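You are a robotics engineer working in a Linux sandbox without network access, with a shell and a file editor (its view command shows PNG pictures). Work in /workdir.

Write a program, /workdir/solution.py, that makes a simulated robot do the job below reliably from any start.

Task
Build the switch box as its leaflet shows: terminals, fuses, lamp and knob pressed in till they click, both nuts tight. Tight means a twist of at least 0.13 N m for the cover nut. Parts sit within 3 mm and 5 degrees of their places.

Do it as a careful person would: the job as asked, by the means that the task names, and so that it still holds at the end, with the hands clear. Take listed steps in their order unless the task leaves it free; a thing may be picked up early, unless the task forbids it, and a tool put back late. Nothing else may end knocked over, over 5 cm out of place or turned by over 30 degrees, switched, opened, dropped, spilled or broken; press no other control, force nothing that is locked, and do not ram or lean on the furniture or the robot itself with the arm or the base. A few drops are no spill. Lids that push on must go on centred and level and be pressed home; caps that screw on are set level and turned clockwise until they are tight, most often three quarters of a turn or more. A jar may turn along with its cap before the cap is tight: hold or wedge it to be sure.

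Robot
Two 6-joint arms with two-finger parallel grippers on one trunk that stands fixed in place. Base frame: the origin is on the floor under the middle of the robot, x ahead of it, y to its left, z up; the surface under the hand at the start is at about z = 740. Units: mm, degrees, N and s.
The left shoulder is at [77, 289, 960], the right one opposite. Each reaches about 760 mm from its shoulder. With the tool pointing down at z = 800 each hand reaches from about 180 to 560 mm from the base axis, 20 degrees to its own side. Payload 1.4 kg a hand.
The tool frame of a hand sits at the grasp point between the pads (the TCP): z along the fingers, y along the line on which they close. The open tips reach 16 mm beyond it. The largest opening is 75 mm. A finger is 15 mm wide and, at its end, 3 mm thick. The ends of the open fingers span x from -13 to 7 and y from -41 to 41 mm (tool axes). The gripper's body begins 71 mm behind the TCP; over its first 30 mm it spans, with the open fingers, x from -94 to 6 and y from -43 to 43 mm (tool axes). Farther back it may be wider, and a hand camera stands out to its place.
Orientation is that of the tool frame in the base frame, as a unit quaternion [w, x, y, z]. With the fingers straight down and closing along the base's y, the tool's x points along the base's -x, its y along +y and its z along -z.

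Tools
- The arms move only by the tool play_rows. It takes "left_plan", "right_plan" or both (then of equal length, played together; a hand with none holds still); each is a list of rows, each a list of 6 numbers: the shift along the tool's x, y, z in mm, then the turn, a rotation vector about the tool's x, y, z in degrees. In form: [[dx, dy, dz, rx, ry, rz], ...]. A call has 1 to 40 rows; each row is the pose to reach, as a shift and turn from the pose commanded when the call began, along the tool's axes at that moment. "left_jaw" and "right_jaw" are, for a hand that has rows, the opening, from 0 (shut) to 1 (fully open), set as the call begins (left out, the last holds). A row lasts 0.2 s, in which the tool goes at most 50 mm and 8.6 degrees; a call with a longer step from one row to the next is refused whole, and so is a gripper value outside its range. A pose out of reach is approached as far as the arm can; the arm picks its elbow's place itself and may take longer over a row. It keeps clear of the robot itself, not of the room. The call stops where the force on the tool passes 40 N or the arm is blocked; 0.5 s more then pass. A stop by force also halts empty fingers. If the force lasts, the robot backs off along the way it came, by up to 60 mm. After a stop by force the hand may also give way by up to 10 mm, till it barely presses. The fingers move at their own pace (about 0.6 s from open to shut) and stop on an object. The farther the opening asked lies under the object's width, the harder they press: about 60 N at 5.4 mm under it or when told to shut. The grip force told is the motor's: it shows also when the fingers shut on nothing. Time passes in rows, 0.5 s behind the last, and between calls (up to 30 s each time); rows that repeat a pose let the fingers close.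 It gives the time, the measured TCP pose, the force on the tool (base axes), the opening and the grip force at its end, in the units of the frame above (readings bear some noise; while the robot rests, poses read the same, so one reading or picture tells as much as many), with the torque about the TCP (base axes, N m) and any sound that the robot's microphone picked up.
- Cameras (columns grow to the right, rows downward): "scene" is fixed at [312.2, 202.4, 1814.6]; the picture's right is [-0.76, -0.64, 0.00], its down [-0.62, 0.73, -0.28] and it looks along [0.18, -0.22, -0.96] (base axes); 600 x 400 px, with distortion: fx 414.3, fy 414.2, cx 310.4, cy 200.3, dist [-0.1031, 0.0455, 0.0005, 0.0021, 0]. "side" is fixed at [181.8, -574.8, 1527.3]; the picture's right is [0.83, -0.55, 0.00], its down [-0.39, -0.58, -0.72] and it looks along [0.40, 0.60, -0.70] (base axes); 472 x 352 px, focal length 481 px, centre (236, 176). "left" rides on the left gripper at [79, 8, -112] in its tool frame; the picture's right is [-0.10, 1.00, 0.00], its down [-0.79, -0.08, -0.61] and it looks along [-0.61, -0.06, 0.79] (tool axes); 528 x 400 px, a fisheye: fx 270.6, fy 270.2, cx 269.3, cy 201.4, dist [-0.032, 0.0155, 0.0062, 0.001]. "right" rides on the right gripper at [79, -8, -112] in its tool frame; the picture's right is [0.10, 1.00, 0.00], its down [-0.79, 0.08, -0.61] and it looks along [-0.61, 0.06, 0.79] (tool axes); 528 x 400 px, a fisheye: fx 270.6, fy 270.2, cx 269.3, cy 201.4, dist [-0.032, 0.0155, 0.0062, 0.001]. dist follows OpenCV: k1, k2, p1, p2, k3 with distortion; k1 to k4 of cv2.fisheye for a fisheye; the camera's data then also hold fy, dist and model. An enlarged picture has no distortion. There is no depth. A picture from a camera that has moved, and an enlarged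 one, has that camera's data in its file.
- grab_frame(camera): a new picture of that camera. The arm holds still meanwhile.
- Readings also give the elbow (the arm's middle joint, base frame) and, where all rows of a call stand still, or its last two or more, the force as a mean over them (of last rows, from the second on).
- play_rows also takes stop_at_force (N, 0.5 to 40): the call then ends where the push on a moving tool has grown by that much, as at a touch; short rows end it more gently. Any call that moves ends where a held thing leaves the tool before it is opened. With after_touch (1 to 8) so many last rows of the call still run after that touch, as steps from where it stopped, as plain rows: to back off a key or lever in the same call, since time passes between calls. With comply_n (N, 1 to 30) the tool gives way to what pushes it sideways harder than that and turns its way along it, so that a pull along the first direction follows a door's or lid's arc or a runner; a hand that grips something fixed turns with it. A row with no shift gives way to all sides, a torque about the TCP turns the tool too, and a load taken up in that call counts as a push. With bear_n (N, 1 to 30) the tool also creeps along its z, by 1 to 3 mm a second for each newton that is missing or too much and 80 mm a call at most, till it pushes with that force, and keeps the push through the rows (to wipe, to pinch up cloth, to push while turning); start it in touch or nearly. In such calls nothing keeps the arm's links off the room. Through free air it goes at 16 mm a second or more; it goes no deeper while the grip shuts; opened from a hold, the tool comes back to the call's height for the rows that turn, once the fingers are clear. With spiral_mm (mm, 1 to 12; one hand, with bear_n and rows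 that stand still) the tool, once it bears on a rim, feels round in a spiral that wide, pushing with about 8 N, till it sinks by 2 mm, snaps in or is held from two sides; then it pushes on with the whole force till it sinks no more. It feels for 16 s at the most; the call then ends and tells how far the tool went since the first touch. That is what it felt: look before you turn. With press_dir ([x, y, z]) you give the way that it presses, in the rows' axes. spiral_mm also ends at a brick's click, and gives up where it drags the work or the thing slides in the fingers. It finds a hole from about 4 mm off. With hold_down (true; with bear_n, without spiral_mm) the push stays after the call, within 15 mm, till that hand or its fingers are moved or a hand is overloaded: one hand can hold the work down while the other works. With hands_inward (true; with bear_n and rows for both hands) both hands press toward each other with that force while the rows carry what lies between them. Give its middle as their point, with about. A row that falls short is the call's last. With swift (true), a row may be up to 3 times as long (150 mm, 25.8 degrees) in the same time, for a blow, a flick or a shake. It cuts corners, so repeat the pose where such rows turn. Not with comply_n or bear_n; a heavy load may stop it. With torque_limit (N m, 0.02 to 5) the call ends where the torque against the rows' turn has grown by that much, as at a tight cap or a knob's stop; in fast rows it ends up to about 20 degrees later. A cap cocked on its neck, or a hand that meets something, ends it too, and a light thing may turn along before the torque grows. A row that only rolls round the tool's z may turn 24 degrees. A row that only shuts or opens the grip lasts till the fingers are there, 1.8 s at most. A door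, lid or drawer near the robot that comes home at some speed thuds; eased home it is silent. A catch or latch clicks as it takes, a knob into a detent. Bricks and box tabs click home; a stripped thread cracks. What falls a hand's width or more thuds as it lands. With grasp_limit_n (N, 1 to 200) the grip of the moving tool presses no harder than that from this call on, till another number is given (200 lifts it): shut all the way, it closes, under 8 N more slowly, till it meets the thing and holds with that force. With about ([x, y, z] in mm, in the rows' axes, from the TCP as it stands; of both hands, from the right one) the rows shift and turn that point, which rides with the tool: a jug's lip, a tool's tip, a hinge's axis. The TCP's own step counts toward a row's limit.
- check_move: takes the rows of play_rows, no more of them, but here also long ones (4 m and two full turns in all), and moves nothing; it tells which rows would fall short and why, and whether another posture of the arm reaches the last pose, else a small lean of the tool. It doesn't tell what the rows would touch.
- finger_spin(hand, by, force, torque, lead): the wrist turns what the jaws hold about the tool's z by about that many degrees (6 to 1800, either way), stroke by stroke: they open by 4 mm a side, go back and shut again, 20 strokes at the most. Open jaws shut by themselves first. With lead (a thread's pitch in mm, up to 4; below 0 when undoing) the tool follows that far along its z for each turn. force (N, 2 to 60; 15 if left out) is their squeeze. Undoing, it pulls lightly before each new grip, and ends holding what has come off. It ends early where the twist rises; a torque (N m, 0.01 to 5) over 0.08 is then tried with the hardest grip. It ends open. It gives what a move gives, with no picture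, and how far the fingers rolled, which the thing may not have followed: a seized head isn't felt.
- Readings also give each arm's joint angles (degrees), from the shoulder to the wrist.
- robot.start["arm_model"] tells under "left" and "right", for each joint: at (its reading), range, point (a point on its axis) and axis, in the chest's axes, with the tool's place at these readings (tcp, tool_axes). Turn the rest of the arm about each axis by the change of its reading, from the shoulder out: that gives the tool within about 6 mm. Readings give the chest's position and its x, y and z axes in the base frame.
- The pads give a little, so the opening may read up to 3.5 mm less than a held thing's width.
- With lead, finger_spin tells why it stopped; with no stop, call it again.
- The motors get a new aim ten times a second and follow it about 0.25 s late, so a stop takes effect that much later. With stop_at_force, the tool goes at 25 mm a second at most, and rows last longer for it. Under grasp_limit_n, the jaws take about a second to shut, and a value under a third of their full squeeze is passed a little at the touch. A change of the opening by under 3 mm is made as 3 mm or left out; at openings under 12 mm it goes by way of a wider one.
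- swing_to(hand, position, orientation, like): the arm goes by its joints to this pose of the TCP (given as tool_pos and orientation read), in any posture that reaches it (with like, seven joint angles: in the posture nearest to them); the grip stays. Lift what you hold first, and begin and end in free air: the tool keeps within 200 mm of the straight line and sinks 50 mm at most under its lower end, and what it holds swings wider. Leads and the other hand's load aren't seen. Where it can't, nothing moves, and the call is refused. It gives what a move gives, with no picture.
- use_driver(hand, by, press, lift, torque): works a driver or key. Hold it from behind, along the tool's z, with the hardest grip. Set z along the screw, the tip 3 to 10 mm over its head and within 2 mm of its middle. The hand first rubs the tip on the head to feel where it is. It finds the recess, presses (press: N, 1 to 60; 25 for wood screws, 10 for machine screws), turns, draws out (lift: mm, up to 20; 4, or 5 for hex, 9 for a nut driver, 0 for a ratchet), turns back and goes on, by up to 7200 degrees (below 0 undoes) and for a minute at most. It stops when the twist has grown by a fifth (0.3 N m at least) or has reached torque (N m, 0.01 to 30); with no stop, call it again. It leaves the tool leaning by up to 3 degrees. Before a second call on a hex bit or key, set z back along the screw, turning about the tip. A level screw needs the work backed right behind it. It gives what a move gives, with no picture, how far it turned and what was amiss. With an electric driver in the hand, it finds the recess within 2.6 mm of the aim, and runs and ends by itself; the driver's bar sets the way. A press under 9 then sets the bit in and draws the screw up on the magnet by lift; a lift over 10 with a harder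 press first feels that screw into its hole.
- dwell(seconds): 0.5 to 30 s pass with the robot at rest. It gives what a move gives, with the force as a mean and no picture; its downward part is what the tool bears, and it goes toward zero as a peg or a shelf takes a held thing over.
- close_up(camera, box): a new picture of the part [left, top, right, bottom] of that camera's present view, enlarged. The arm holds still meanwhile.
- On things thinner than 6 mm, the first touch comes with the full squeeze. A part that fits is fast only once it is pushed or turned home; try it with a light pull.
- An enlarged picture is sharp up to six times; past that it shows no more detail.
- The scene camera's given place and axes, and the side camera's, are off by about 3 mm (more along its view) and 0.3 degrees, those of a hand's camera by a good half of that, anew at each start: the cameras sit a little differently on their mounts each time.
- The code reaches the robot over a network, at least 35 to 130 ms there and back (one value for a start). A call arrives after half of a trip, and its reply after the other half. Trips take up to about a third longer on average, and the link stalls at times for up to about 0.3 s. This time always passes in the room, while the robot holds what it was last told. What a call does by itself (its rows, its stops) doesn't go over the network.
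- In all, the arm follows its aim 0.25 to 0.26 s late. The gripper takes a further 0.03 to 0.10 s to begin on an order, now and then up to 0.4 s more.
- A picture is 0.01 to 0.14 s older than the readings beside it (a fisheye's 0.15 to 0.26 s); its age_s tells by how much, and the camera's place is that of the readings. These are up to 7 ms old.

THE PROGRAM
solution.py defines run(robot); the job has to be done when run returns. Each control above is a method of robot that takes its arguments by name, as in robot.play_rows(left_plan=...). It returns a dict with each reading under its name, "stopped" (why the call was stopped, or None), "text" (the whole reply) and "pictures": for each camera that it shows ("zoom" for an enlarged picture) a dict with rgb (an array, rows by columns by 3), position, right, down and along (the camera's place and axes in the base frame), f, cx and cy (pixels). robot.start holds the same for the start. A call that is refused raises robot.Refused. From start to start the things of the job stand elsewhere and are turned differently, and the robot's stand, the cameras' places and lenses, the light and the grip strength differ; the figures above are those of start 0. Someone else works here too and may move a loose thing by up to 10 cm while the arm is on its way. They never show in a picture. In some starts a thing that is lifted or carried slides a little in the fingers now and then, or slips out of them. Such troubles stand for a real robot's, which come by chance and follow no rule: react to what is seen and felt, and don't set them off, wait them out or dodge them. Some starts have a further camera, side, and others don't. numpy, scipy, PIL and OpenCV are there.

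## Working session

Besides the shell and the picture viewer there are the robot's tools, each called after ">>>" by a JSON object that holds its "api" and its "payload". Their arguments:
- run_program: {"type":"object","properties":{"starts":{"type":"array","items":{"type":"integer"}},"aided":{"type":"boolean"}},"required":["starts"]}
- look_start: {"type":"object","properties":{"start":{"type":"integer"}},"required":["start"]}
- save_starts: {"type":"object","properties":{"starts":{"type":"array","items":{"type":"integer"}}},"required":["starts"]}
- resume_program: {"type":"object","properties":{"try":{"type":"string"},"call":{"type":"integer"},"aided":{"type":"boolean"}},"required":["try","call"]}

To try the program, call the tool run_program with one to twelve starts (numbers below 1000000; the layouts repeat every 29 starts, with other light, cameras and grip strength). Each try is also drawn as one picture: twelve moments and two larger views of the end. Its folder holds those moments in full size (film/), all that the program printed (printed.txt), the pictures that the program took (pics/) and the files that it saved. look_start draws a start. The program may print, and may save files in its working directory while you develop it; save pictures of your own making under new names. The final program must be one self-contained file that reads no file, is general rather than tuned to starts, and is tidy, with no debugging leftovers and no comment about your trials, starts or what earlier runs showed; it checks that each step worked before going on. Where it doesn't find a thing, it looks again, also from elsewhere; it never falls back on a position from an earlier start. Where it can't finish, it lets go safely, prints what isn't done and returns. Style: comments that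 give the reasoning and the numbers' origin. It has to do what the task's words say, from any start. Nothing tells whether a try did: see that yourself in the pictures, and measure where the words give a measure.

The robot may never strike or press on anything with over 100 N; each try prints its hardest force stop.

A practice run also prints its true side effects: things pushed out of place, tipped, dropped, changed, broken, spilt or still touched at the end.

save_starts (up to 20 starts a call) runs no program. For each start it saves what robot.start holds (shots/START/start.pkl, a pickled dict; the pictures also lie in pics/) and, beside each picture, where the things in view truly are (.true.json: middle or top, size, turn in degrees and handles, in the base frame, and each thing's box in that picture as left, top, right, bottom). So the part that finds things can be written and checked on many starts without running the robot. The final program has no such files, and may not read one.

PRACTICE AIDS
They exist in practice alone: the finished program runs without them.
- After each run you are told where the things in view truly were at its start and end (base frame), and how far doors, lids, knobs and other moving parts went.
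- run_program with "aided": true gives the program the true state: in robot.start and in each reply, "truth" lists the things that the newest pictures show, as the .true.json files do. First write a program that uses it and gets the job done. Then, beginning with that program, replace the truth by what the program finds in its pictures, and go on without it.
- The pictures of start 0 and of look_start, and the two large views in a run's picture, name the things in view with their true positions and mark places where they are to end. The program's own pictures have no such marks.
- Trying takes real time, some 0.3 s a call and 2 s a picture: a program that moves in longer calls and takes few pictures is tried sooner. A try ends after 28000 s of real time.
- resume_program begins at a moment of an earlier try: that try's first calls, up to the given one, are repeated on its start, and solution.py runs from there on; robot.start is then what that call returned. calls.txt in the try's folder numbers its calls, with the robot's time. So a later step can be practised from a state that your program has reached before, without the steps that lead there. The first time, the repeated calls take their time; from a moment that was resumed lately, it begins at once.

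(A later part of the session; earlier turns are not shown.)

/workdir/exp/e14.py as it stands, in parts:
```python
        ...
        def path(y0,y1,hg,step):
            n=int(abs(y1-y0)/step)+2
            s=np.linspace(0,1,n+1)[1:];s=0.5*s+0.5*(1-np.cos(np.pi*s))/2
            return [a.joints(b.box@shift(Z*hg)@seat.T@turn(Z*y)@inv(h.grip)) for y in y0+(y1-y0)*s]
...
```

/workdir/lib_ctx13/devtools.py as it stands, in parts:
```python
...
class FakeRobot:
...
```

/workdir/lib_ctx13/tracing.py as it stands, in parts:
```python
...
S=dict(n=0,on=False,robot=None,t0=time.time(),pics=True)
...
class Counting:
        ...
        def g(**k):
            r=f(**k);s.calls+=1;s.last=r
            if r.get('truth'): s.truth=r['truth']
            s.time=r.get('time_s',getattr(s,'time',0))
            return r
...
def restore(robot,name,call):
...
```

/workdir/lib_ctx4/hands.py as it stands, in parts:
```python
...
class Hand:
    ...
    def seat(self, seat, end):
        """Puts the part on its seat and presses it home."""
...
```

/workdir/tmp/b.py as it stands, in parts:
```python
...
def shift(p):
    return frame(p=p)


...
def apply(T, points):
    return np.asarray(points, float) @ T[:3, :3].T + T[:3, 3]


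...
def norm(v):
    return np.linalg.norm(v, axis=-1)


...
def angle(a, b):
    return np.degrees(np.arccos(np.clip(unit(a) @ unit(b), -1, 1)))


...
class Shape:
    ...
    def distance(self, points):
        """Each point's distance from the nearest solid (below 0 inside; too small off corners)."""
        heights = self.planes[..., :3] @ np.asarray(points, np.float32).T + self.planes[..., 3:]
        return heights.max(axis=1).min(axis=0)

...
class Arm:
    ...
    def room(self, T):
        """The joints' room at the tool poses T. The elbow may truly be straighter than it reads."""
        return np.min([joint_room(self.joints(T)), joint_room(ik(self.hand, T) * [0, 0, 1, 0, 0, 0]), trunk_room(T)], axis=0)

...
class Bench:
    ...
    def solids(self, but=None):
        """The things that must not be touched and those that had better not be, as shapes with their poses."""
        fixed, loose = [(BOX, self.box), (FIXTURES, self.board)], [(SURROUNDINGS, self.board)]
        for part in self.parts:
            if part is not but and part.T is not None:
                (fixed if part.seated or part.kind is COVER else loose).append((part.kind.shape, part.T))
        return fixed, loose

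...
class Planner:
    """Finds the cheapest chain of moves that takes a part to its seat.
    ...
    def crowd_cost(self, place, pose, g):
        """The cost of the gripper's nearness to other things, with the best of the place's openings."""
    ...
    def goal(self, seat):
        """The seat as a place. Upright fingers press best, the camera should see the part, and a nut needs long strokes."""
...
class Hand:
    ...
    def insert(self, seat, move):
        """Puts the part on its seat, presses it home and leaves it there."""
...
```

View /workdir/tmp/m.png

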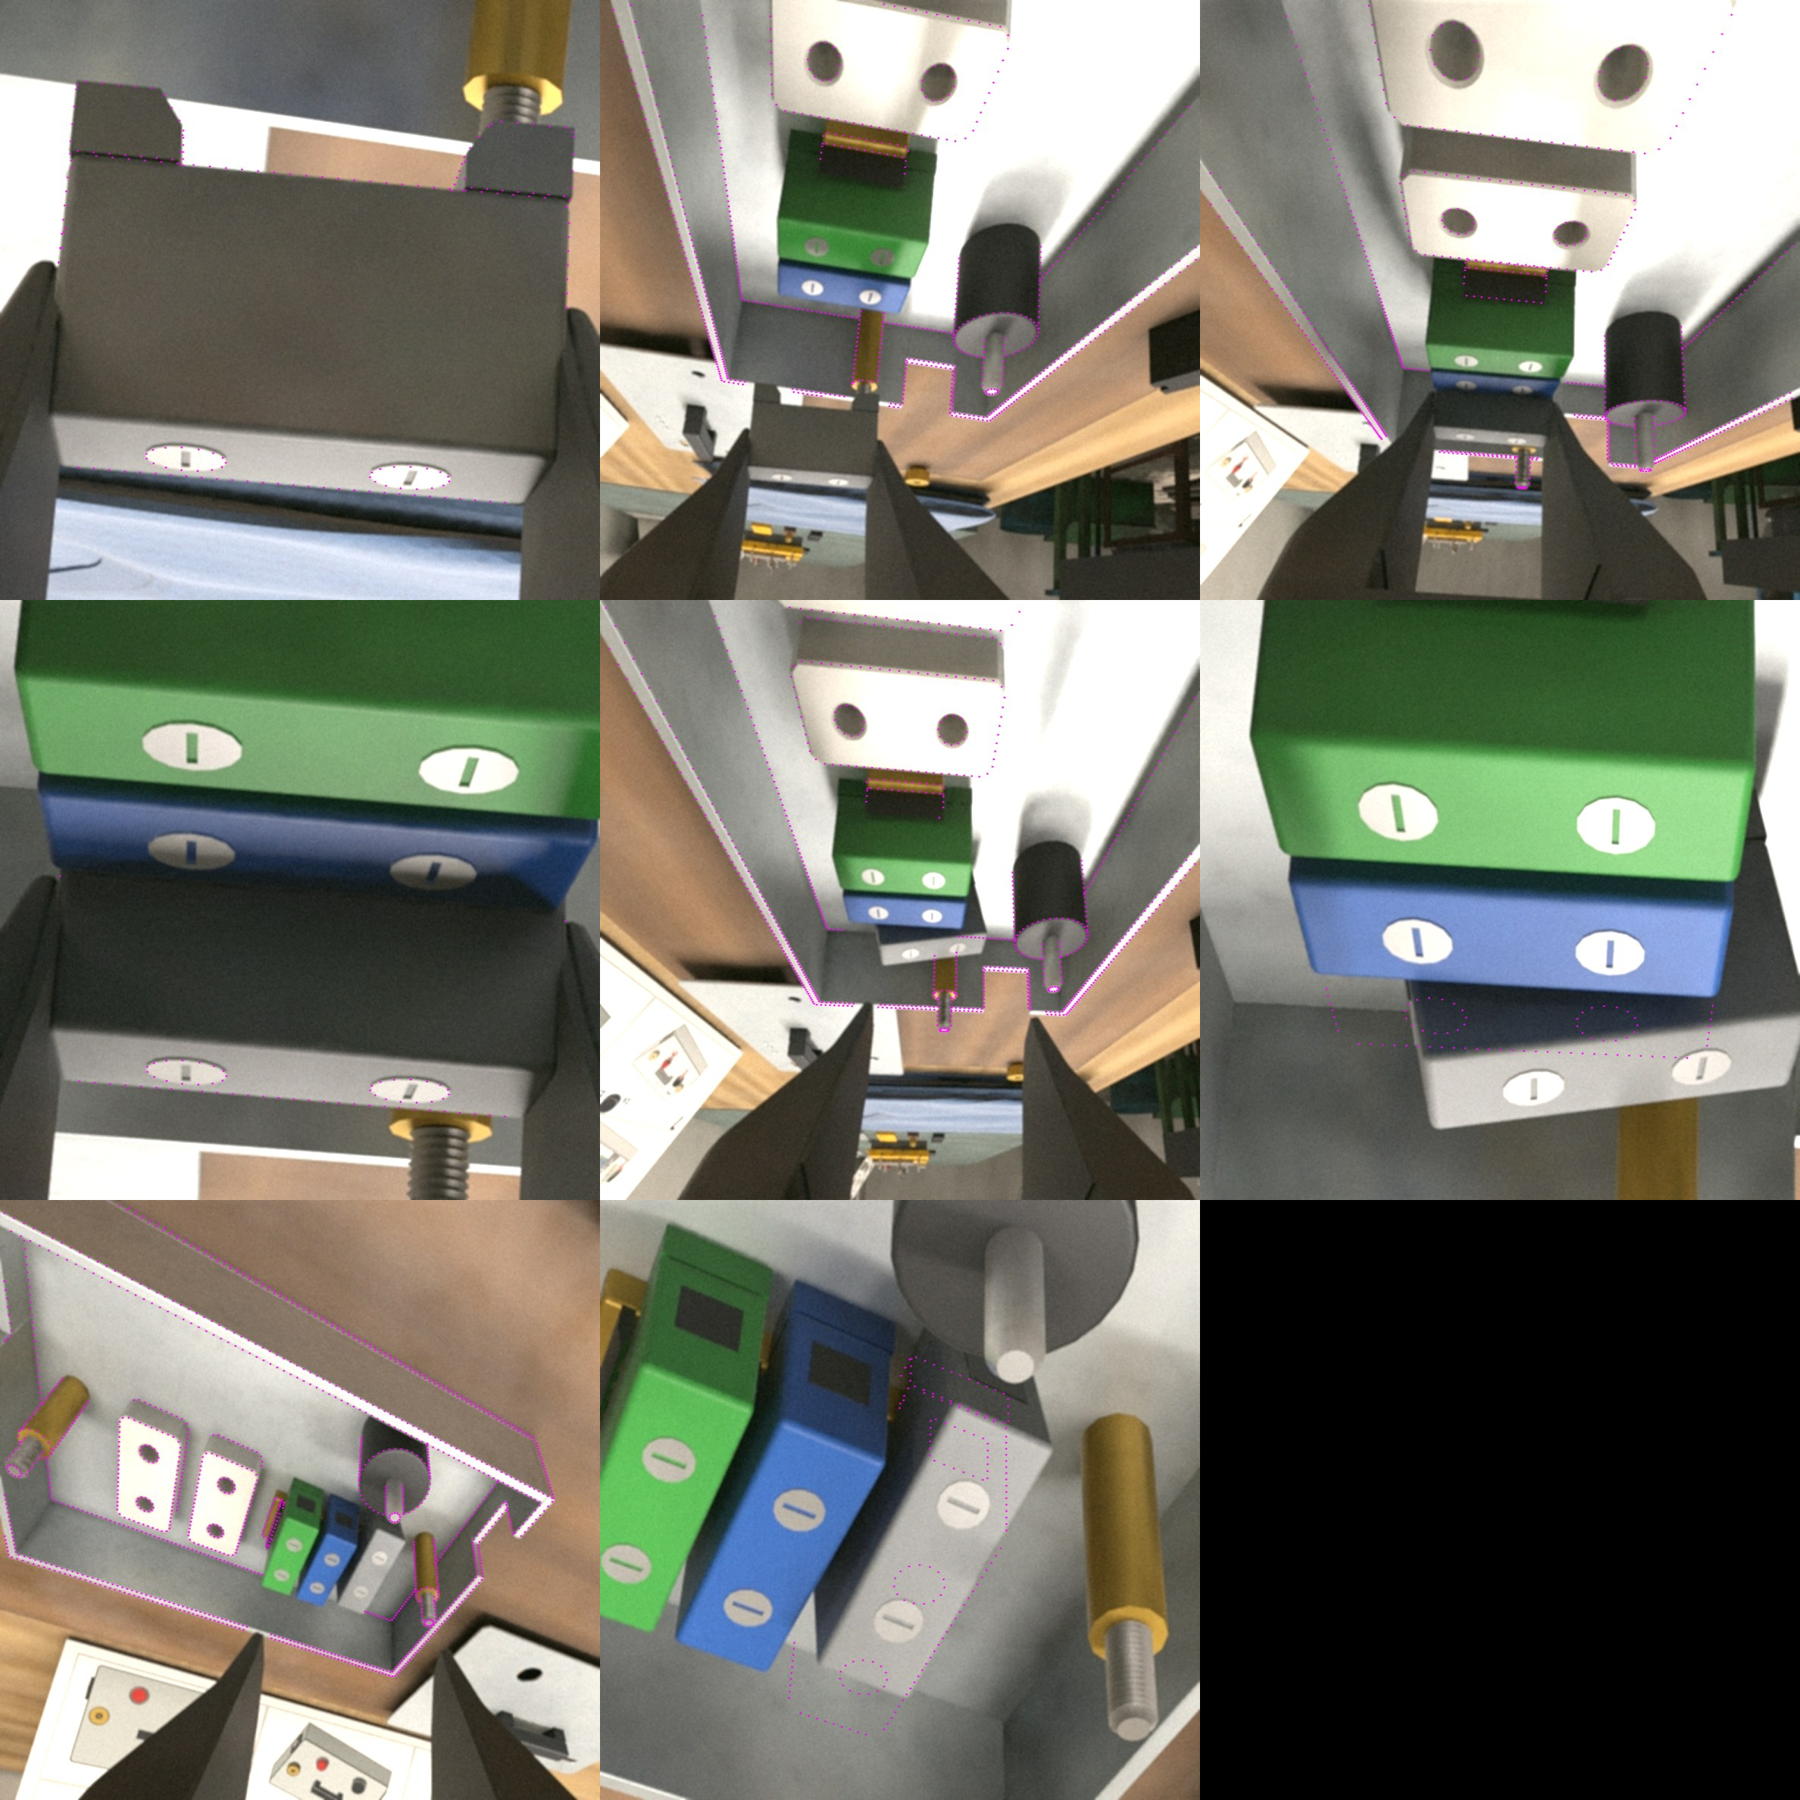

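```bash
cd /workdir && cat > tmp/opt1.py <<'E'
import sys;sys.path.insert(0,'/workdir/lib')
from devtools import *
import tracing,job,things
class R:
    start=FakeRobot(2).start
    class Refused(Exception): pass
j=tracing.restore(R,sys.argv[1],int(sys.argv[2]));tracing.S['on']=False
b=j.bench;n=sum(p.done for p in b.parts);part,seat=j.steps[n];print(part.name,b.box[:3,3])
pl=Planner(b,list(j.hands),part);g=pl.goal(seat);k=part.kind
rows=[]
for a,arm in enumerate(j.hands):
  for p in range(len(g.poses)):
    for i in np.flatnonzero(np.isfinite(g.costs[a,p])):
        T=g.poses[p]@k.grasps[i];c=pl.crowd_cost(g,p,i)[0]
        if not np.isfinite(c): continue
        pts=np.vstack([apply(T,SKIN+SKIN_OPENING*o) for o in (k.widths[i],k.widths[i]+5)]);doubt=np.tile(0.017*norm(SKIN-TIP*Z),2)
        best=(99,)
        for sh,TT in b.solids(part)[0]:
            d=sh.distance(apply(inv(TT),pts))-doubt
            if d.min()<best[0]: best=(d.min(),np.tile(SKIN,(2,1))[d.argmin()],apply(inv(b.box),pts[d.argmin()]))
        rows.append((g.costs[a,p,i]+c,f"{arm.hand[0]} w{k.widths[i]:.0f} d{k.depths[i]} z{apply(k.grasps[i],(TIP-k.depths[i])*Z)[2]:.0f} {'CD' if T[2,0]<0 else 'BD'}{angle(T[:3,2],-Z):.0f} dir{T[:3,2]} reach {g.costs[a,p,i]:.2f} room {arm.room(shift(Z*seat.entry)@T):.1f} crowd {c:.2f} gap {best[0]:.1f} at {best[1]} box {best[2]}"))
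for c,s in sorted(rows)[:int(sys.argv[3])]: print(f'{c:.2f}',s)
E
python3 tmp/opt1.py 044_start118 171 40
```

```text
grey terminal [535.61 -86.07 752.  ]
4.32 r w40 d1.5 z8 CD40 dir[-0.    0.64 -0.77] reach 0.20 room 7.0 crowd 4.12 gap 0.1 at [ 6.5 -0.4  1. ] box [36.35 36.34 32.76]
4.32 r w40 d4.0 z8 CD40 dir[-0.    0.64 -0.77] reach 0.20 room 7.0 crowd 4.12 gap 0.1 at [ 6.5 -0.4  1. ] box [36.35 37.95 30.85]
4.35 r w40 d7.0 z8 CD40 dir[-0.    0.64 -0.77] reach 0.20 room 6.9 crowd 4.15 gap 0.1 at [ 6.5 -0.4 -2. ] box [36.35 37.95 30.85]
4.37 r w40 d10.0 z8 CD40 dir[-0.    0.64 -0.77] reach 0.21 room 6.9 crowd 4.17 gap 0.0 at [ 6.5 -0.4 -5. ] box [36.35 37.95 30.85]
4.44 r w40 d1.5 z8 CD35 dir[-0.    0.57 -0.82] reach 0.34 room 5.0 crowd 4.10 gap 0.2 at [ 6.5 -0.4  4. ] box [36.35 38.65 31.47]
4.47 r w40 d4.0 z8 CD35 dir[-0.    0.57 -0.82] reach 0.34 room 4.9 crowd 4.12 gap 0.1 at [ 6.5 -0.4  1. ] box [36.35 38.37 31.88]
4.50 r w40 d7.0 z8 CD35 dir[-0.    0.57 -0.82] reach 0.35 room 4.9 crowd 4.15 gap 0.1 at [ 6.5 -0.4 -2. ] box [36.35 38.37 31.88]
4.52 r w40 d10.0 z8 CD35 dir[-0.    0.57 -0.82] reach 0.36 room 4.8 crowd 4.17 gap 0.0 at [ 6.5 -0.4 -5. ] box [36.35 38.37 31.88]
4.53 r w40 d1.5 z8 BD15 dir[-0.    0.26 -0.97] reach 0.37 room 4.0 crowd 4.15 gap 0.0 at [-15.62   0.4    4.  ] box [36.35 32.19 32.7 ]
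4.85 r w40 d1.5 z8 CD30 dir[-0.    0.5  -0.87] reach 0.74 room 2.2 crowd 4.10 gap 0.2 at [ 6.5 -0.4  4. ] box [36.35 39.12 32.44]
4.88 r w40 d4.0 z8 CD30 dir[-0.    0.5  -0.87] reach 0.75 room 2.1 crowd 4.12 gap 0.1 at [ 6.5 -0.4  1. ] box [36.35 38.87 32.88]
4.91 r w40 d7.0 z8 CD30 dir[-0.    0.5  -0.87] reach 0.76 room 2.1 crowd 4.15 gap 0.1 at [ 6.5 -0.4 -2. ] box [36.35 38.87 32.88]
4.94 r w40 d10.0 z8 CD30 dir[-0.    0.5  -0.87] reach 0.77 room 2.0 crowd 4.17 gap 0.0 at [ 6.5 -0.4 -5. ] box [36.35 38.87 32.88]
7.28 r w40 d1.5 z8 BD25 dir[-0.    0.42 -0.91] reach 0.09 room 7.4 crowd 7.19 gap -0.0 at [-18.16   0.4    1.  ] box [36.35 27.84 31.16]
7.29 r w40 d10.0 z8 CD45 dir[-0.    0.71 -0.71] reach 0.18 room 8.5 crowd 7.11 gap -0.0 at [ 6.5 -0.4 -8. ] box [36.35 35.5  31.9 ]
7.30 r w40 d1.5 z8 CD45 dir[-0.    0.71 -0.71] reach 0.18 room 8.6 crowd 7.12 gap 0.1 at [ 6.5 -0.4  1. ] box [36.35 35.86 31.55]
7.32 r w40 d1.5 z8 BD20 dir[-0.    0.34 -0.94] reach 0.17 room 6.0 crowd 7.15 gap 0.0 at [-15.62   0.4    4.  ] box [36.35 31.73 31.12]
7.32 r w40 d4.0 z8 CD45 dir[-0.    0.71 -0.71] reach 0.18 room 8.6 crowd 7.15 gap 0.1 at [ 6.5 -0.4 -2. ] box [36.35 35.5  31.9 ]
7.33 r w40 d10.0 z8 BD20 dir[-0.    0.34 -0.94] reach 0.17 room 6.0 crowd 7.16 gap -0.2 at [-24.14   0.4   -8.  ] box [36.35 22.52 31.5 ]
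7.35 r w40 d7.0 z8 CD45 dir[-0.    0.71 -0.71] reach 0.18 room 8.6 crowd 7.17 gap 0.0 at [ 6.5 -0.4 -5. ] box [36.35 35.5  31.9 ]
7.36 r w40 d1.5 z3 CD40 dir[-0.    0.64 -0.77] reach 0.19 room 7.1 crowd 7.17 gap 0.0 at [ 6.5 -0.4 -5. ] box [36.35 32.49 32.36]
7.36 r w40 d1.5 z8 CD50 dir[-0.    0.77 -0.64] reach 0.21 room 10.0 crowd 7.15 gap 0.1 at [ 6.5 -0.4 -2. ] box [36.35 33.18 32.23]
7.37 r w40 d4.0 z3 CD45 dir[-0.    0.71 -0.71] reach 0.18 room 8.7 crowd 7.19 gap -0.0 at [ 6.5 -0.4 -8. ] box [36.35 31.26 31.15]
7.37 r w40 d1.5 z3 CD45 dir[-0.    0.71 -0.71] reach 0.18 room 8.7 crowd 7.19 gap -0.0 at [ 6.5 -0.4 -8. ] box [36.35 29.49 32.91]
7.38 r w40 d7.0 z8 BD20 dir[-0.    0.34 -0.94] reach 0.17 room 6.0 crowd 7.21 gap -0.1 at [-20.29   0.4   -2.  ] box [36.35 27.18 30.  ]
7.38 r w40 d4.0 z8 BD20 dir[-0.    0.34 -0.94] reach 0.17 room 6.0 crowd 7.21 gap -0.1 at [-20.29   0.4   -2.  ] box [36.35 26.15 32.82]
7.38 r w40 d4.0 z8 CD50 dir[-0.    0.77 -0.64] reach 0.21 room 10.0 crowd 7.17 gap 0.0 at [ 6.5 -0.4 -5. ] box [36.35 32.8  32.55]
7.39 r w40 d4.0 z3 CD40 dir[-0.    0.64 -0.77] reach 0.19 room 7.1 crowd 7.19 gap -0.0 at [ 6.5 -0.4 -8. ] box [36.35 32.16 32.74]
7.40 r w40 d7.0 z3 CD45 dir[-0.    0.71 -0.71] reach 0.18 room 8.7 crowd 7.22 gap -0.1 at [  6.5  -0.4 -11. ] box [36.35 31.26 31.15]
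7.40 r w40 d1.5 z3 BD20 dir[-0.    0.34 -0.94] reach 0.16 room 6.1 crowd 7.24 gap -0.1 at [-22.21   0.4   -5.  ] box [36.35 22.46 32.33]
7.41 r w40 d7.0 z3 CD40 dir[-0.    0.64 -0.77] reach 0.19 room 7.0 crowd 7.22 gap -0.1 at [  6.5  -0.4 -11. ] box [36.35 32.16 32.74]
7.43 r w40 d4.0 z3 BD20 dir[-0.    0.34 -0.94] reach 0.16 room 6.1 crowd 7.27 gap -0.2 at [-24.14   0.4   -8.  ] box [36.35 20.47 32.14]
7.44 r w40 d10.0 z3 CD40 dir[-0.    0.64 -0.77] reach 0.20 room 7.0 crowd 7.24 gap -0.1 at [  6.5  -0.4 -14. ] box [36.35 32.16 32.74]
7.47 r w40 d1.5 z3 CD35 dir[-0.    0.57 -0.82] reach 0.32 room 5.1 crowd 7.15 gap 0.1 at [ 6.5 -0.4 -2. ] box [36.35 35.21 31.39]
7.49 r w40 d4.0 z3 CD35 dir[-0.    0.57 -0.82] reach 0.32 room 5.1 crowd 7.17 gap 0.0 at [ 6.5 -0.4 -5. ] box [36.35 34.92 31.8 ]
7.52 r w40 d7.0 z3 CD35 dir[-0.    0.57 -0.82] reach 0.33 room 5.0 crowd 7.19 gap -0.0 at [ 6.5 -0.4 -8. ] box [36.35 34.92 31.8 ]
7.55 r w40 d10.0 z3 CD35 dir[-0.    0.57 -0.82] reach 0.34 room 5.0 crowd 7.22 gap -0.1 at [  6.5  -0.4 -11. ] box [36.35 34.92 31.8 ]
7.55 r w40 d4.0 z8 BD15 dir[-0.    0.26 -0.97] reach 0.37 room 4.0 crowd 7.18 gap -0.0 at [-18.16   0.4    1.  ] box [36.35 29.62 32.53]
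7.56 r w40 d10.0 z3 BD15 dir[-0.    0.26 -0.97] reach 0.34 room 4.2 crowd 7.21 gap -0.3 at [-26.07   0.4  -11.  ] box [36.35 20.42 31.27]
7.56 r w40 d4.0 z3 BD15 dir[-0.    0.26 -0.97] reach 0.35 room 4.2 crowd 7.21 gap -0.1 at [-20.29   0.4   -2.  ] box [36.35 26.78 29.87]
```

```bash
cd /workdir && cp -r lib lib_ctx14 && cat lib/finding.py && cat lib/shapes.py | head -140
```

```text
from things import *

# ----------------------------------------------------------------------------------------------------
# Finding the things
# ----------------------------------------------------------------------------------------------------

# Colours are taken as logarithms against the board's, which takes out the light. Hues: red and blue over green.
# A shaded face is lit by the wood round it, so each hue is taken as the way from two thirds of it to the whole.
HUES = {'wood': (0, 0), 'plain': (-0.19, 0.18), 'blue': (-0.54, 0.61), 'green': (-0.73, -0.34),
        'brass': (-0.02, -0.45), 'gleam': (-0.14, -0.14), 'red': (1.08, -0.07)}
TABLE_COLOUR = np.array([0.25, 0.27, 0.18])
# Plain things differ in their level of green: black is -0.3 (0.1 where it gleams), a grey terminal 0.4, a fuse 0.77.
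BLACK_BELOW, DARK_BELOW, PALE_ABOVE, FUSE_ABOVE = -0.55, 0.22, -0.15, 0.58
GLEAM_ABOVE = 0.52      # brass that mirrors a lamp has nearly the table's hue, but is lighter


def outlines(view, shape, T, tone=None):
    """The outlines of a shape's solids in a view; with a tone, of those that have it (pale, if not painted)."""
    return [cv2.convexHull(view.project(apply(T, hull)).astype(np.float32))[:, 0]
            for k, hull in enumerate(shape.hulls) if tone in (None, shape.tones.get(k, 'pale'))]


def fill(image, polygons, value, rim=0):
    for polygon in polygons:
        polygon = np.int32(np.clip(polygon, -1e4, 1e4) * 16)
        cv2.fillConvexPoly(image, polygon, value, shift=4)
        if rim:
            cv2.polylines(image, [polygon], True, value, 2 * rim, shift=4)
    return image


def on_level(view, uv, z):
    """The point at the height z that shows at a pixel."""
    ray = view.rays(uv)[0]
    return view.T[:3, 3] + ray * (z - view.T[2, 3]) / min(ray[2], -0.01)


def along_sight(view, T, z):
    """T, shifted along the line of sight till its origin is at the height z."""
    return frame(T[:3, :3], on_level(view, view.project(T[:3, 3]), z))


def level_spread(T, aside, up, tilt, yaw):
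    """The covariance of the pose T from its deviations in the room's axes."""
    return spread_in(frame(T[:3, :3].T), (aside, aside, up, tilt, tilt, yaw))


def locate(view, shape, T, reach, rise=0.05):
    """The best fit of a large thing that stands level, within `reach` mm of T and turned any way."""
    pixels, best = reach * view.f / norm(T[:3, 3] - view.T[:3, 3]), None
    for yaw in sorted(range(-87, 91, 3), key=abs):
        for S in search(view, shape, T @ turn(Z * yaw), pixels, count=2):
            start = along_sight(view, frame(T[:3, :3] @ rot(Z * yaw), S[:3, 3]), T[2, 3])
            fit = Fit([view], shape, start, (8, 8, rise, 0.02, 0.02, 3), (12, 8, 6, 4, 2.5, 1.5, 1.2))
            best = fit if best is None or fit.found * fit.count > best.found * best.count else best
        if best.found > 0.6:
            break
    return best


class Finder:
    """Finds loose parts in one view: by colour, then by outline in every way that they may lie, then by edges."""

    def __init__(self, view, bench, parts):
        self.view, self.bench, self.parts, self.sightings = view, bench, list(parts), {}
        view.screens += [(BOX, bench.box, 0.5), (FIXTURES, bench.board, -1.0)]
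        view.shading = True         # it shifts with the light, so it spoils a measure, but it tells which way up a part is
        log = np.log(cv2.GaussianBlur(view.rgb.astype(np.float32), (0, 0), 1.2) + 10)
        uv = view.grid(30)
        ground = np.array([on_level(view, p, bench.board[2, 3]) for p in uv])
        off_board = (np.abs(apply(inv(bench.board), ground)[:, :2]) > BOARD_HALF).any(axis=1)
        wood = log[uv[:, 1].astype(int), uv[:, 0].astype(int)] - np.outer(off_board, TABLE_COLOUR)
        log -= np.median(wood[view.unscreened(ground) | (np.arange(len(uv)) == 0)], axis=0).astype(np.float32)
        self.level = log[..., 1]
        far = np.array([np.minimum(*((log[..., 0] - self.level - share * red) ** 2
                                     + (log[..., 2] - self.level - share * blue) ** 2 for share in (0.67, 1)))
                        for red, blue in HUES.values()])
        like = np.exp((far.min(axis=0) - far) / 0.008)
        like = dict(zip(HUES, like / like.sum(axis=0)))
        # The board's sheen is half plain, so the less plain a pixel is, the darker it has to be to count as dark.
        plain = np.minimum((log[..., 2] - log[..., 0]) / np.ptp(HUES['plain']), 1)
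        like['dark'] = np.maximum(like['plain'] * (self.level < DARK_BELOW - 0.8 * (1 - plain)), self.level < BLACK_BELOW)
        like['pale'] = like['plain'] * np.clip(0.5 + 2 * (self.level - PALE_ABOVE), 0.3, 1)
        like['brass'] += like.pop('gleam') * (self.level > GLEAM_ABOVE)
        # A pixel votes for a tone (1) or against it (-1); where a known thing has that tone, it says nothing.
        self.votes = {tone: (2 * share - 1) * view.rgb.any(axis=2) for tone, share in like.items()}
        for shape, T, _ in view.screens:
            if shape is not FIXTURES:
                self.strike_out(shape, T)
        for part in bench.parts:
            if part.T is not None and part not in parts:
                self.strike_out(part.kind.shape, part.T)

    def strike_out(self, shape, T):
        """Small parts may still be found on the box and the cover, where those have another tone."""
        if (apply(inv(self.view.T) @ T, shape.corners)[:, 2] > 1).any():
            for tone, votes in self.votes.items():
                fill(votes, outlines(self.view, shape, T, tone if shape in (BOX, COVER.shape) else None), 0, rim=3)

    def find(self, ghosts=()):
        """Gives the parts their poses, the surest first."""
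        while self.parts:
            blobs = {tone: self.blobs(tone) for tone in {part.tone for part in self.parts}}
            options = [(*self.sighting(part, blob), part) for part in self.parts for blob in blobs[part.tone]]
            options = [(worth, score, T, part) for worth, score, T, part in options
                       if score > 0.45 and self.likely(part, T[:3, 3], ghosts)]
            if not options:
                break
            worth, score, T, part = max(options, key=lambda option: 0.5 * option[0] + option[1])
            trace('found', part.name, worth, score, np.r_[T[:3, 3], T[2, :3]], np.sort([o[1] for o in options if o[3] is part])[-3:])
            part.T = T
            self.strike_out(part.kind.shape, T)
            self.parts.remove(part)

    def likely(self, part, spot, ghosts):
        """A part lies neither where another does, nor where its kind has proved a ghost, nor behind the board."""
        return (self.bench.vacant(spot) and all(norm(spot - place) > 9 for kind, place in ghosts if kind is part.kind)
                and apply(inv(self.bench.board), spot)[0] < BOARD_HALF[0] + 35)

    def blobs(self, tone):
        """Boxes round the patches of a tone: left, top, width, height and their area."""
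        mask = cv2.morphologyEx(np.uint8(self.votes[tone] > 0.2), cv2.MORPH_OPEN, np.ones((7, 7)))
        return [tuple(blob) for blob in cv2.connectedComponentsWithStats(mask)[2][1:] if blob[4] > 150]

    def sighting(self, part, blob):
        """The pose in which the part explains a blob best: how much speaks for it, how well (0 to 1) it fits, the pose."""
        key = part.kind, part.tone, blob
        if key not in self.sightings:
            self.sightings[key] = max(self.candidates(part, blob), key=lambda option: option[0], default=(0, 0, None))
        return self.sightings[key]

    def ways(self, part, spot):
        """Groups of like poses that a part may have at a spot, with a toll for an unlikely lie, and if they lean."""
        kind, board = part.kind, self.bench.board
        local = apply(inv(board), spot)
        leans = [np.eye(4)] + [turn(np.cross(Z, board[:3, k]) * np.sign(local[k]) * degrees)
                               for k in (0, 1) for degrees in (17, 33) if abs(abs(local[k]) - BOARD_HALF[k] - 5) < 22]
        for (k, lie), lean in itertools.product(enumerate(kind.lies), leans):
            yaws = np.arange(0, 360 // (len(kind.twins) if abs(lie[2, 2]) > 0.9 else 1), 15)
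            for some in np.split(yaws, 4 if len(yaws) == 24 else 1):
                yield 0.02 * k, lean is not leans[0], [shift(spot) @ lean @ turn(Z * yaw) @ lie for yaw in some]
        for T in self.bench.stands(kind):
            if norm((T[:3, 3] - spot)[:2] / [2, 1]) < 15:
                yield -0.15, False, [T @ turn(Z * yaw) for yaw in (-8, 0, 8)]

    def rested(self, part, T):
        """T, shifted along the line of sight till the part rests on what is under it. A slight tilt is dropped."""
        up = part.kind.up(T)
        level = angle(up, Z) < 6
        if level:
            T = frame(rot(np.degrees(np.cross(up, Z))) @ T[:3, :3], T[:3, 3])
        for _ in range(3):
            skin = apply(T, part.kind.shape.skin)
            floor = self.bench.floor(T[None, :3, 3] if level else skin, part)
            # A level part whose middle is this near the board can't be beside it.
            if level and (np.abs(apply(inv(self.bench.board), T[:3, 3])[:2]) < BOARD_HALF + 4).all():
                floor = np.maximum(floor, self.bench.board[2, 3])
            T = along_sight(self.view, T, T[2, 3] + np.percentile(floor - skin[:, 2], 100 if level else 97))
        return T

    def unpropped(self, part, T):
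        """Whether a part is tilted without bearing on two levels. It may still lean on a neighbour, but seldom does."""
        skin = apply(T, part.kind.shape.skin)
        floor = self.bench.floor(skin, part)
        return angle(part.kind.up(T), Z) > 3 and np.ptp(floor[skin[:, 2] - floor < (skin[:, 2] - floor).min() + 4.5]) < 5

    def candidates(self, part, blob):
        view, shape = self.view, part.kind.shape
        middle, z = np.add(blob[:2], np.divide(blob[2:4], 2)), self.bench.board[2, 3]
        z = self.bench.floor(on_level(view, middle, z + 10)[None], part)[0]
        spot = on_level(view, middle, z + 10) - 10 * Z
        scale = view.f / max(apply(inv(view.T), spot)[2], 1)       # pixels a mm; the outlines are matched at one a mm
        area = blob[4] / scale ** 2
        if not 60 < area < 3500:
            return
        radius = int(1.3 * part.kind.radius) + 4
        size = (np.divide(blob[2:4], scale) + 2 * radius).astype(int)
        corner = middle - size * scale / 2

        def cut(image):
            warp = np.c_[np.eye(2) * scale, corner]
            return cv2.warpAffine(cv2.blur(image, (round(scale),) * 2), warp, size.tolist(), flags=cv2.WARP_INVERSE_MAP | 1)

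        def outline(T, origin, extent):
            return fill(np.zeros(extent[::-1], np.float32), [(p - origin) / scale for p in outlines(view, shape, T)], 1)

        def match(T):
            template = outline(T, view.project(T[:3, 3]) - radius * scale, (2 * radius,) * 2)
            _, gain, _, at = cv2.minMaxLoc(cv2.matchTemplate(votes, template, cv2.TM_CCORR))
            return gain, frame(T[:3, :3], on_level(view, corner + np.add(at, radius) * scale, T[2, 3]))
        votes = np.max([cut(self.votes[tone]) for tone in {part.tone, *shape.tones.values()}], axis=0)
        matches = [(*max(map(match, poses), key=lambda m: m[0]), toll, leans) for toll, leans, poses in self.ways(part, spot)]
        matches.sort(key=lambda m: -m[0] * (1 - 2 * m[2]))
        matches = matches[:20] + [(gain, T, toll, True) for gain, T, toll, leans in matches[:2] if toll >= 0 and not leans]
        blurs = np.array([2, 1.3, 0.8, 0.6]) * scale ** 0.8 + 0.4
        for gain, T, toll, leans in matches:
            if gain > max(0.7 * matches[0][0], 0.4 * min(area, 400)):
                tilt = 9 if leans else 0.1
                T = self.rested(part, Fit([view], shape, T, level_spread(T, 3, 0.5, tilt, 10), blurs).T)
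                fit = Fit([view], shape, T, level_spread(T, 1, 0.1, 0.1, 3), blurs[-2:])
                inside = outline(fit.T, corner, size) > 0
                filled = votes[inside].sum() / max(inside.sum(), min(area, 1.3 * inside.sum()), 1)
                score = fit.found * (0.5 + 0.5 * filled) + 0.15 * filled
                if part.tone == 'pale' and inside.any():
                    light = np.percentile(cut(self.level)[inside], 70)
                    score -= np.clip((FUSE_ABOVE - light) * (1 if part.kind is FUSE else -1), 0, 0.15)
                worth = fit.evidence(view, 1.6 * scale) / (4 * part.kind.radius) + 0.5 * filled - toll
                worth -= 0.15 * self.unpropped(part, fit.T)
                trace('  cand', part.name, fit.T[:3, 3], fit.T[2, :3], gain, toll, self.unpropped(part, fit.T), fit.found, filled, score, worth)
                yield worth, score, fit.T
from geometry import *

# ----------------------------------------------------------------------------------------------------
# Shapes
# ----------------------------------------------------------------------------------------------------


class Shape:
    """A thing as convex solids (to hide and to collide) and as edges (to be found in pictures)."""

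    def __init__(self, step):
        self.step = step
        self.hulls, self.rods, self.soft, self.rounding, self.tones = [], [], [], {}, {}
        self.points, self.tangents = np.zeros((0, 3)), np.zeros((0, 3))

    def paint(self, tone):
        """Gives the solid that was added last a colour of its own."""
        self.tones[len(self.hulls) - 1] = tone

    def add_edge(self, points, tangents):
        self.points = np.vstack([self.points, points])
        self.tangents = np.vstack([self.tangents, tangents])

    def line(self, *corners):
        for a, b in zip(np.array(corners[:-1], float), np.array(corners[1:], float)):
            n = max(1, round(norm(b - a) / self.step - 0.13))
            self.add_edge(a + np.outer((np.arange(n) + 0.5) / n, b - a), np.tile(unit(b - a), (n, 1)))

    def circle(self, x, y, z, r):
        a = np.linspace(0, 2 * np.pi, max(12, int(2 * np.pi * r / self.step)), endpoint=False)
        self.add_edge(np.c_[x + r * np.cos(a), y + r * np.sin(a), z + 0 * a], np.c_[-np.sin(a), np.cos(a), 0 * a])

    def prism(self, outline, axis, low, high, edges='lhs'):
        """A convex outline drawn out along an axis, with edges at its (l)ow end, (h)igh end and (s)ides."""
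        ends = [np.insert(np.array(outline, float), axis, v, axis=1) for v in (low, high)]
        self.hulls.append(np.vstack(ends))
        for key, ring in zip('lh', ends):
            if key in edges:
                self.line(*ring, ring[0])
        if 's' in edges:
            for a, b in zip(*ends):
                self.line(a, b)

    def block(self, x0, x1, y0, y1, z0, z1, edges='lhs', cut=0.0):
        self.prism(rectangle(x0, x1, y0, y1, cut), 2, z0, z1, edges)

    def soft_block(self, low, high, r):
        """A block whose edges are rounded with radius r."""
        self.block(*np.c_[low, high].ravel(), '')
        self.rounding[len(self.hulls) - 1] = 0.35 * r
        middle, half, axes = np.add(low, high) / 2, np.subtract(high, low) / 2 - r, np.eye(3)
        for k, a, b in itertools.product(range(3), (-1, 1), (-1, 1)):
            a, b = a * axes[k - 1], b * axes[k - 2]
            for t in np.linspace(-half[k], half[k], round(2 * half[k] / self.step - 0.13) + 2)[1:-1]:
                self.soft.append([middle + (a + b) * half + t * axes[k], axes[k], a * r, b * r])

    def rod(self, x, y, r, z0, z1, edges='lhs', ribs=0.0):
        """A rod along z. Ribs stand out by so much, and make its outline wider."""
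        a = np.arange(12) * np.pi / 6
        self.prism(np.c_[x + r * np.cos(a), y + r * np.sin(a)], 2, z0, z1, '')
        for key, z in zip('lh', (z0, z1)):
            if key in edges:
                self.circle(x, y, z, r)
        if 's' in edges:
            self.rods.append((x, y, r + ribs, z0, z1))

    def dome(self, r, z0, z1, rounding):
        """A rod round the z axis whose upper edge is rounded."""
        self.rods.append((0, 0, r, z0, z1 - rounding))
        outs = np.array([rot(Z * a) @ X for a in np.arange(0, 360, 360 / int(2 * np.pi * r / self.step))])
        self.soft += [[out * (r - rounding) + Z * (z1 - rounding), np.cross(Z, out), out * rounding, Z * rounding]
                      for out in outs]
        rings = ((r, z0), (r, z1 - rounding), (r - 0.3 * rounding, z1 - 0.3 * rounding), (r - rounding, z1))
        self.hulls.append(np.array([rot(Z * a) @ (x, 0, z) for x, z in rings for a in range(0, 360, 30)]))

    def done(self):
        faces = [np.unique(ConvexHull(h).equations.round(5), axis=0) for h in self.hulls]
        most = max(len(f) for f in faces)
        self.planes = np.array([np.vstack([f] + [f[:1]] * (most - len(f))) for f in faces], np.float32)
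        self.rounding = np.array([[self.rounding.get(i, 0)] for i in range(len(faces))], np.float32)
        self.corners = np.vstack(self.hulls)
        self.low, self.high = self.corners.min(axis=0), self.corners.max(axis=0)
        self.soft = np.reshape(self.soft, (-1, 4, 3))
        return self

    def edges(self, eye, shading):
        """Points and tangents of all edges, with the outlines of round parts as seen from `eye`."""
        points, tangents = [self.points], [self.tangents]
        if len(self.soft):
            # A rounded edge shows where the view grazes it; a tight one also by its shading, between two faces.
            core, along, a, b = self.soft.transpose(1, 0, 2)
            facing = [((eye - core - n) * n).sum(axis=1) > 0 for n in (a, b)]
            graze = unit(np.cross(along, eye - core))
            graze *= np.sign((graze * (a + b)).sum(axis=1, keepdims=True))
            out = np.where((facing[0] != facing[1])[:, None], graze, unit(a + b) * (shading & (norm(a) < 2))[:, None])
            points.append(core + out * norm(a)[:, None])
            tangents.append(along)
        for x, y, r, z0, z1 in self.rods:
            n = max(2, round((z1 - z0) / self.step - 0.13))
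            z = z0 + (np.arange(n) + 0.5) / n * (z1 - z0)
            toward = np.arctan2(eye[1] - y, eye[0] - x)
            aside = np.arccos(r / max(np.hypot(eye[0] - x, eye[1] - y), r))
            for a in (toward - aside, toward + aside):
                points.append(np.c_[x + r * np.cos(a) + 0 * z, y + r * np.sin(a) + 0 * z, z])
                tangents.append(np.tile(Z, (n, 1)))
        return np.vstack(points), np.vstack(tangents)

    def hides(self, points, eye, grow=-0.12):
        """Which points the solids, grown by `grow`, hide from `eye`."""
        normal, offset = self.planes[..., :3], self.planes[..., 3] + self.rounding - np.float32(grow)
        start = (normal @ eye.astype(np.float32) + offset)[..., None]
        rate = normal @ (points - eye).astype(np.float32).T
        t = -start / np.where(np.abs(rate) < 1e-6, np.float32(1e-6), rate)
        enter = np.where(rate <= -1e-6, t, 0).max(axis=1)
        leave = np.where(rate > -1e-6, t, 1).min(axis=1)
        return (enter < np.minimum(leave, 1)).any(axis=0)

    def distance(self, points):
        """Each point's distance from the nearest solid (below 0 inside; too small off corners)."""
        heights = self.planes[..., :3] @ np.asarray(points, np.float32).T + self.planes[..., 3:]
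        return heights.max(axis=1).min(axis=0)

    def top(self, points):
        """The height of the highest solid over or under each point (-inf beside them all)."""
        sides = self.planes[..., :2] @ np.asarray(points, np.float32)[:, :2].T + self.planes[..., 3:]
        up = self.planes[..., 2:3]
        z = np.where(up > 0.01, -sides / np.maximum(up, 0.01), np.inf).min(axis=1)
        return np.where((sides + up * z[:, None]).max(axis=1) < 0.05, z, -np.inf).max(axis=0)

    def skin(self):
        """Points on the solids' edges, at most 4 mm apart."""
        pairs = [h[list(pair)] for h in self.hulls for face in ConvexHull(h).simplices
                 for pair in itertools.combinations(face, 2)]
        points = np.vstack([np.linspace(a, b, int(norm(b - a) / 4) + 2) for a, b in pairs])
        return points[np.unique((points / 2).round(), axis=0, return_index=True)[1]]
```

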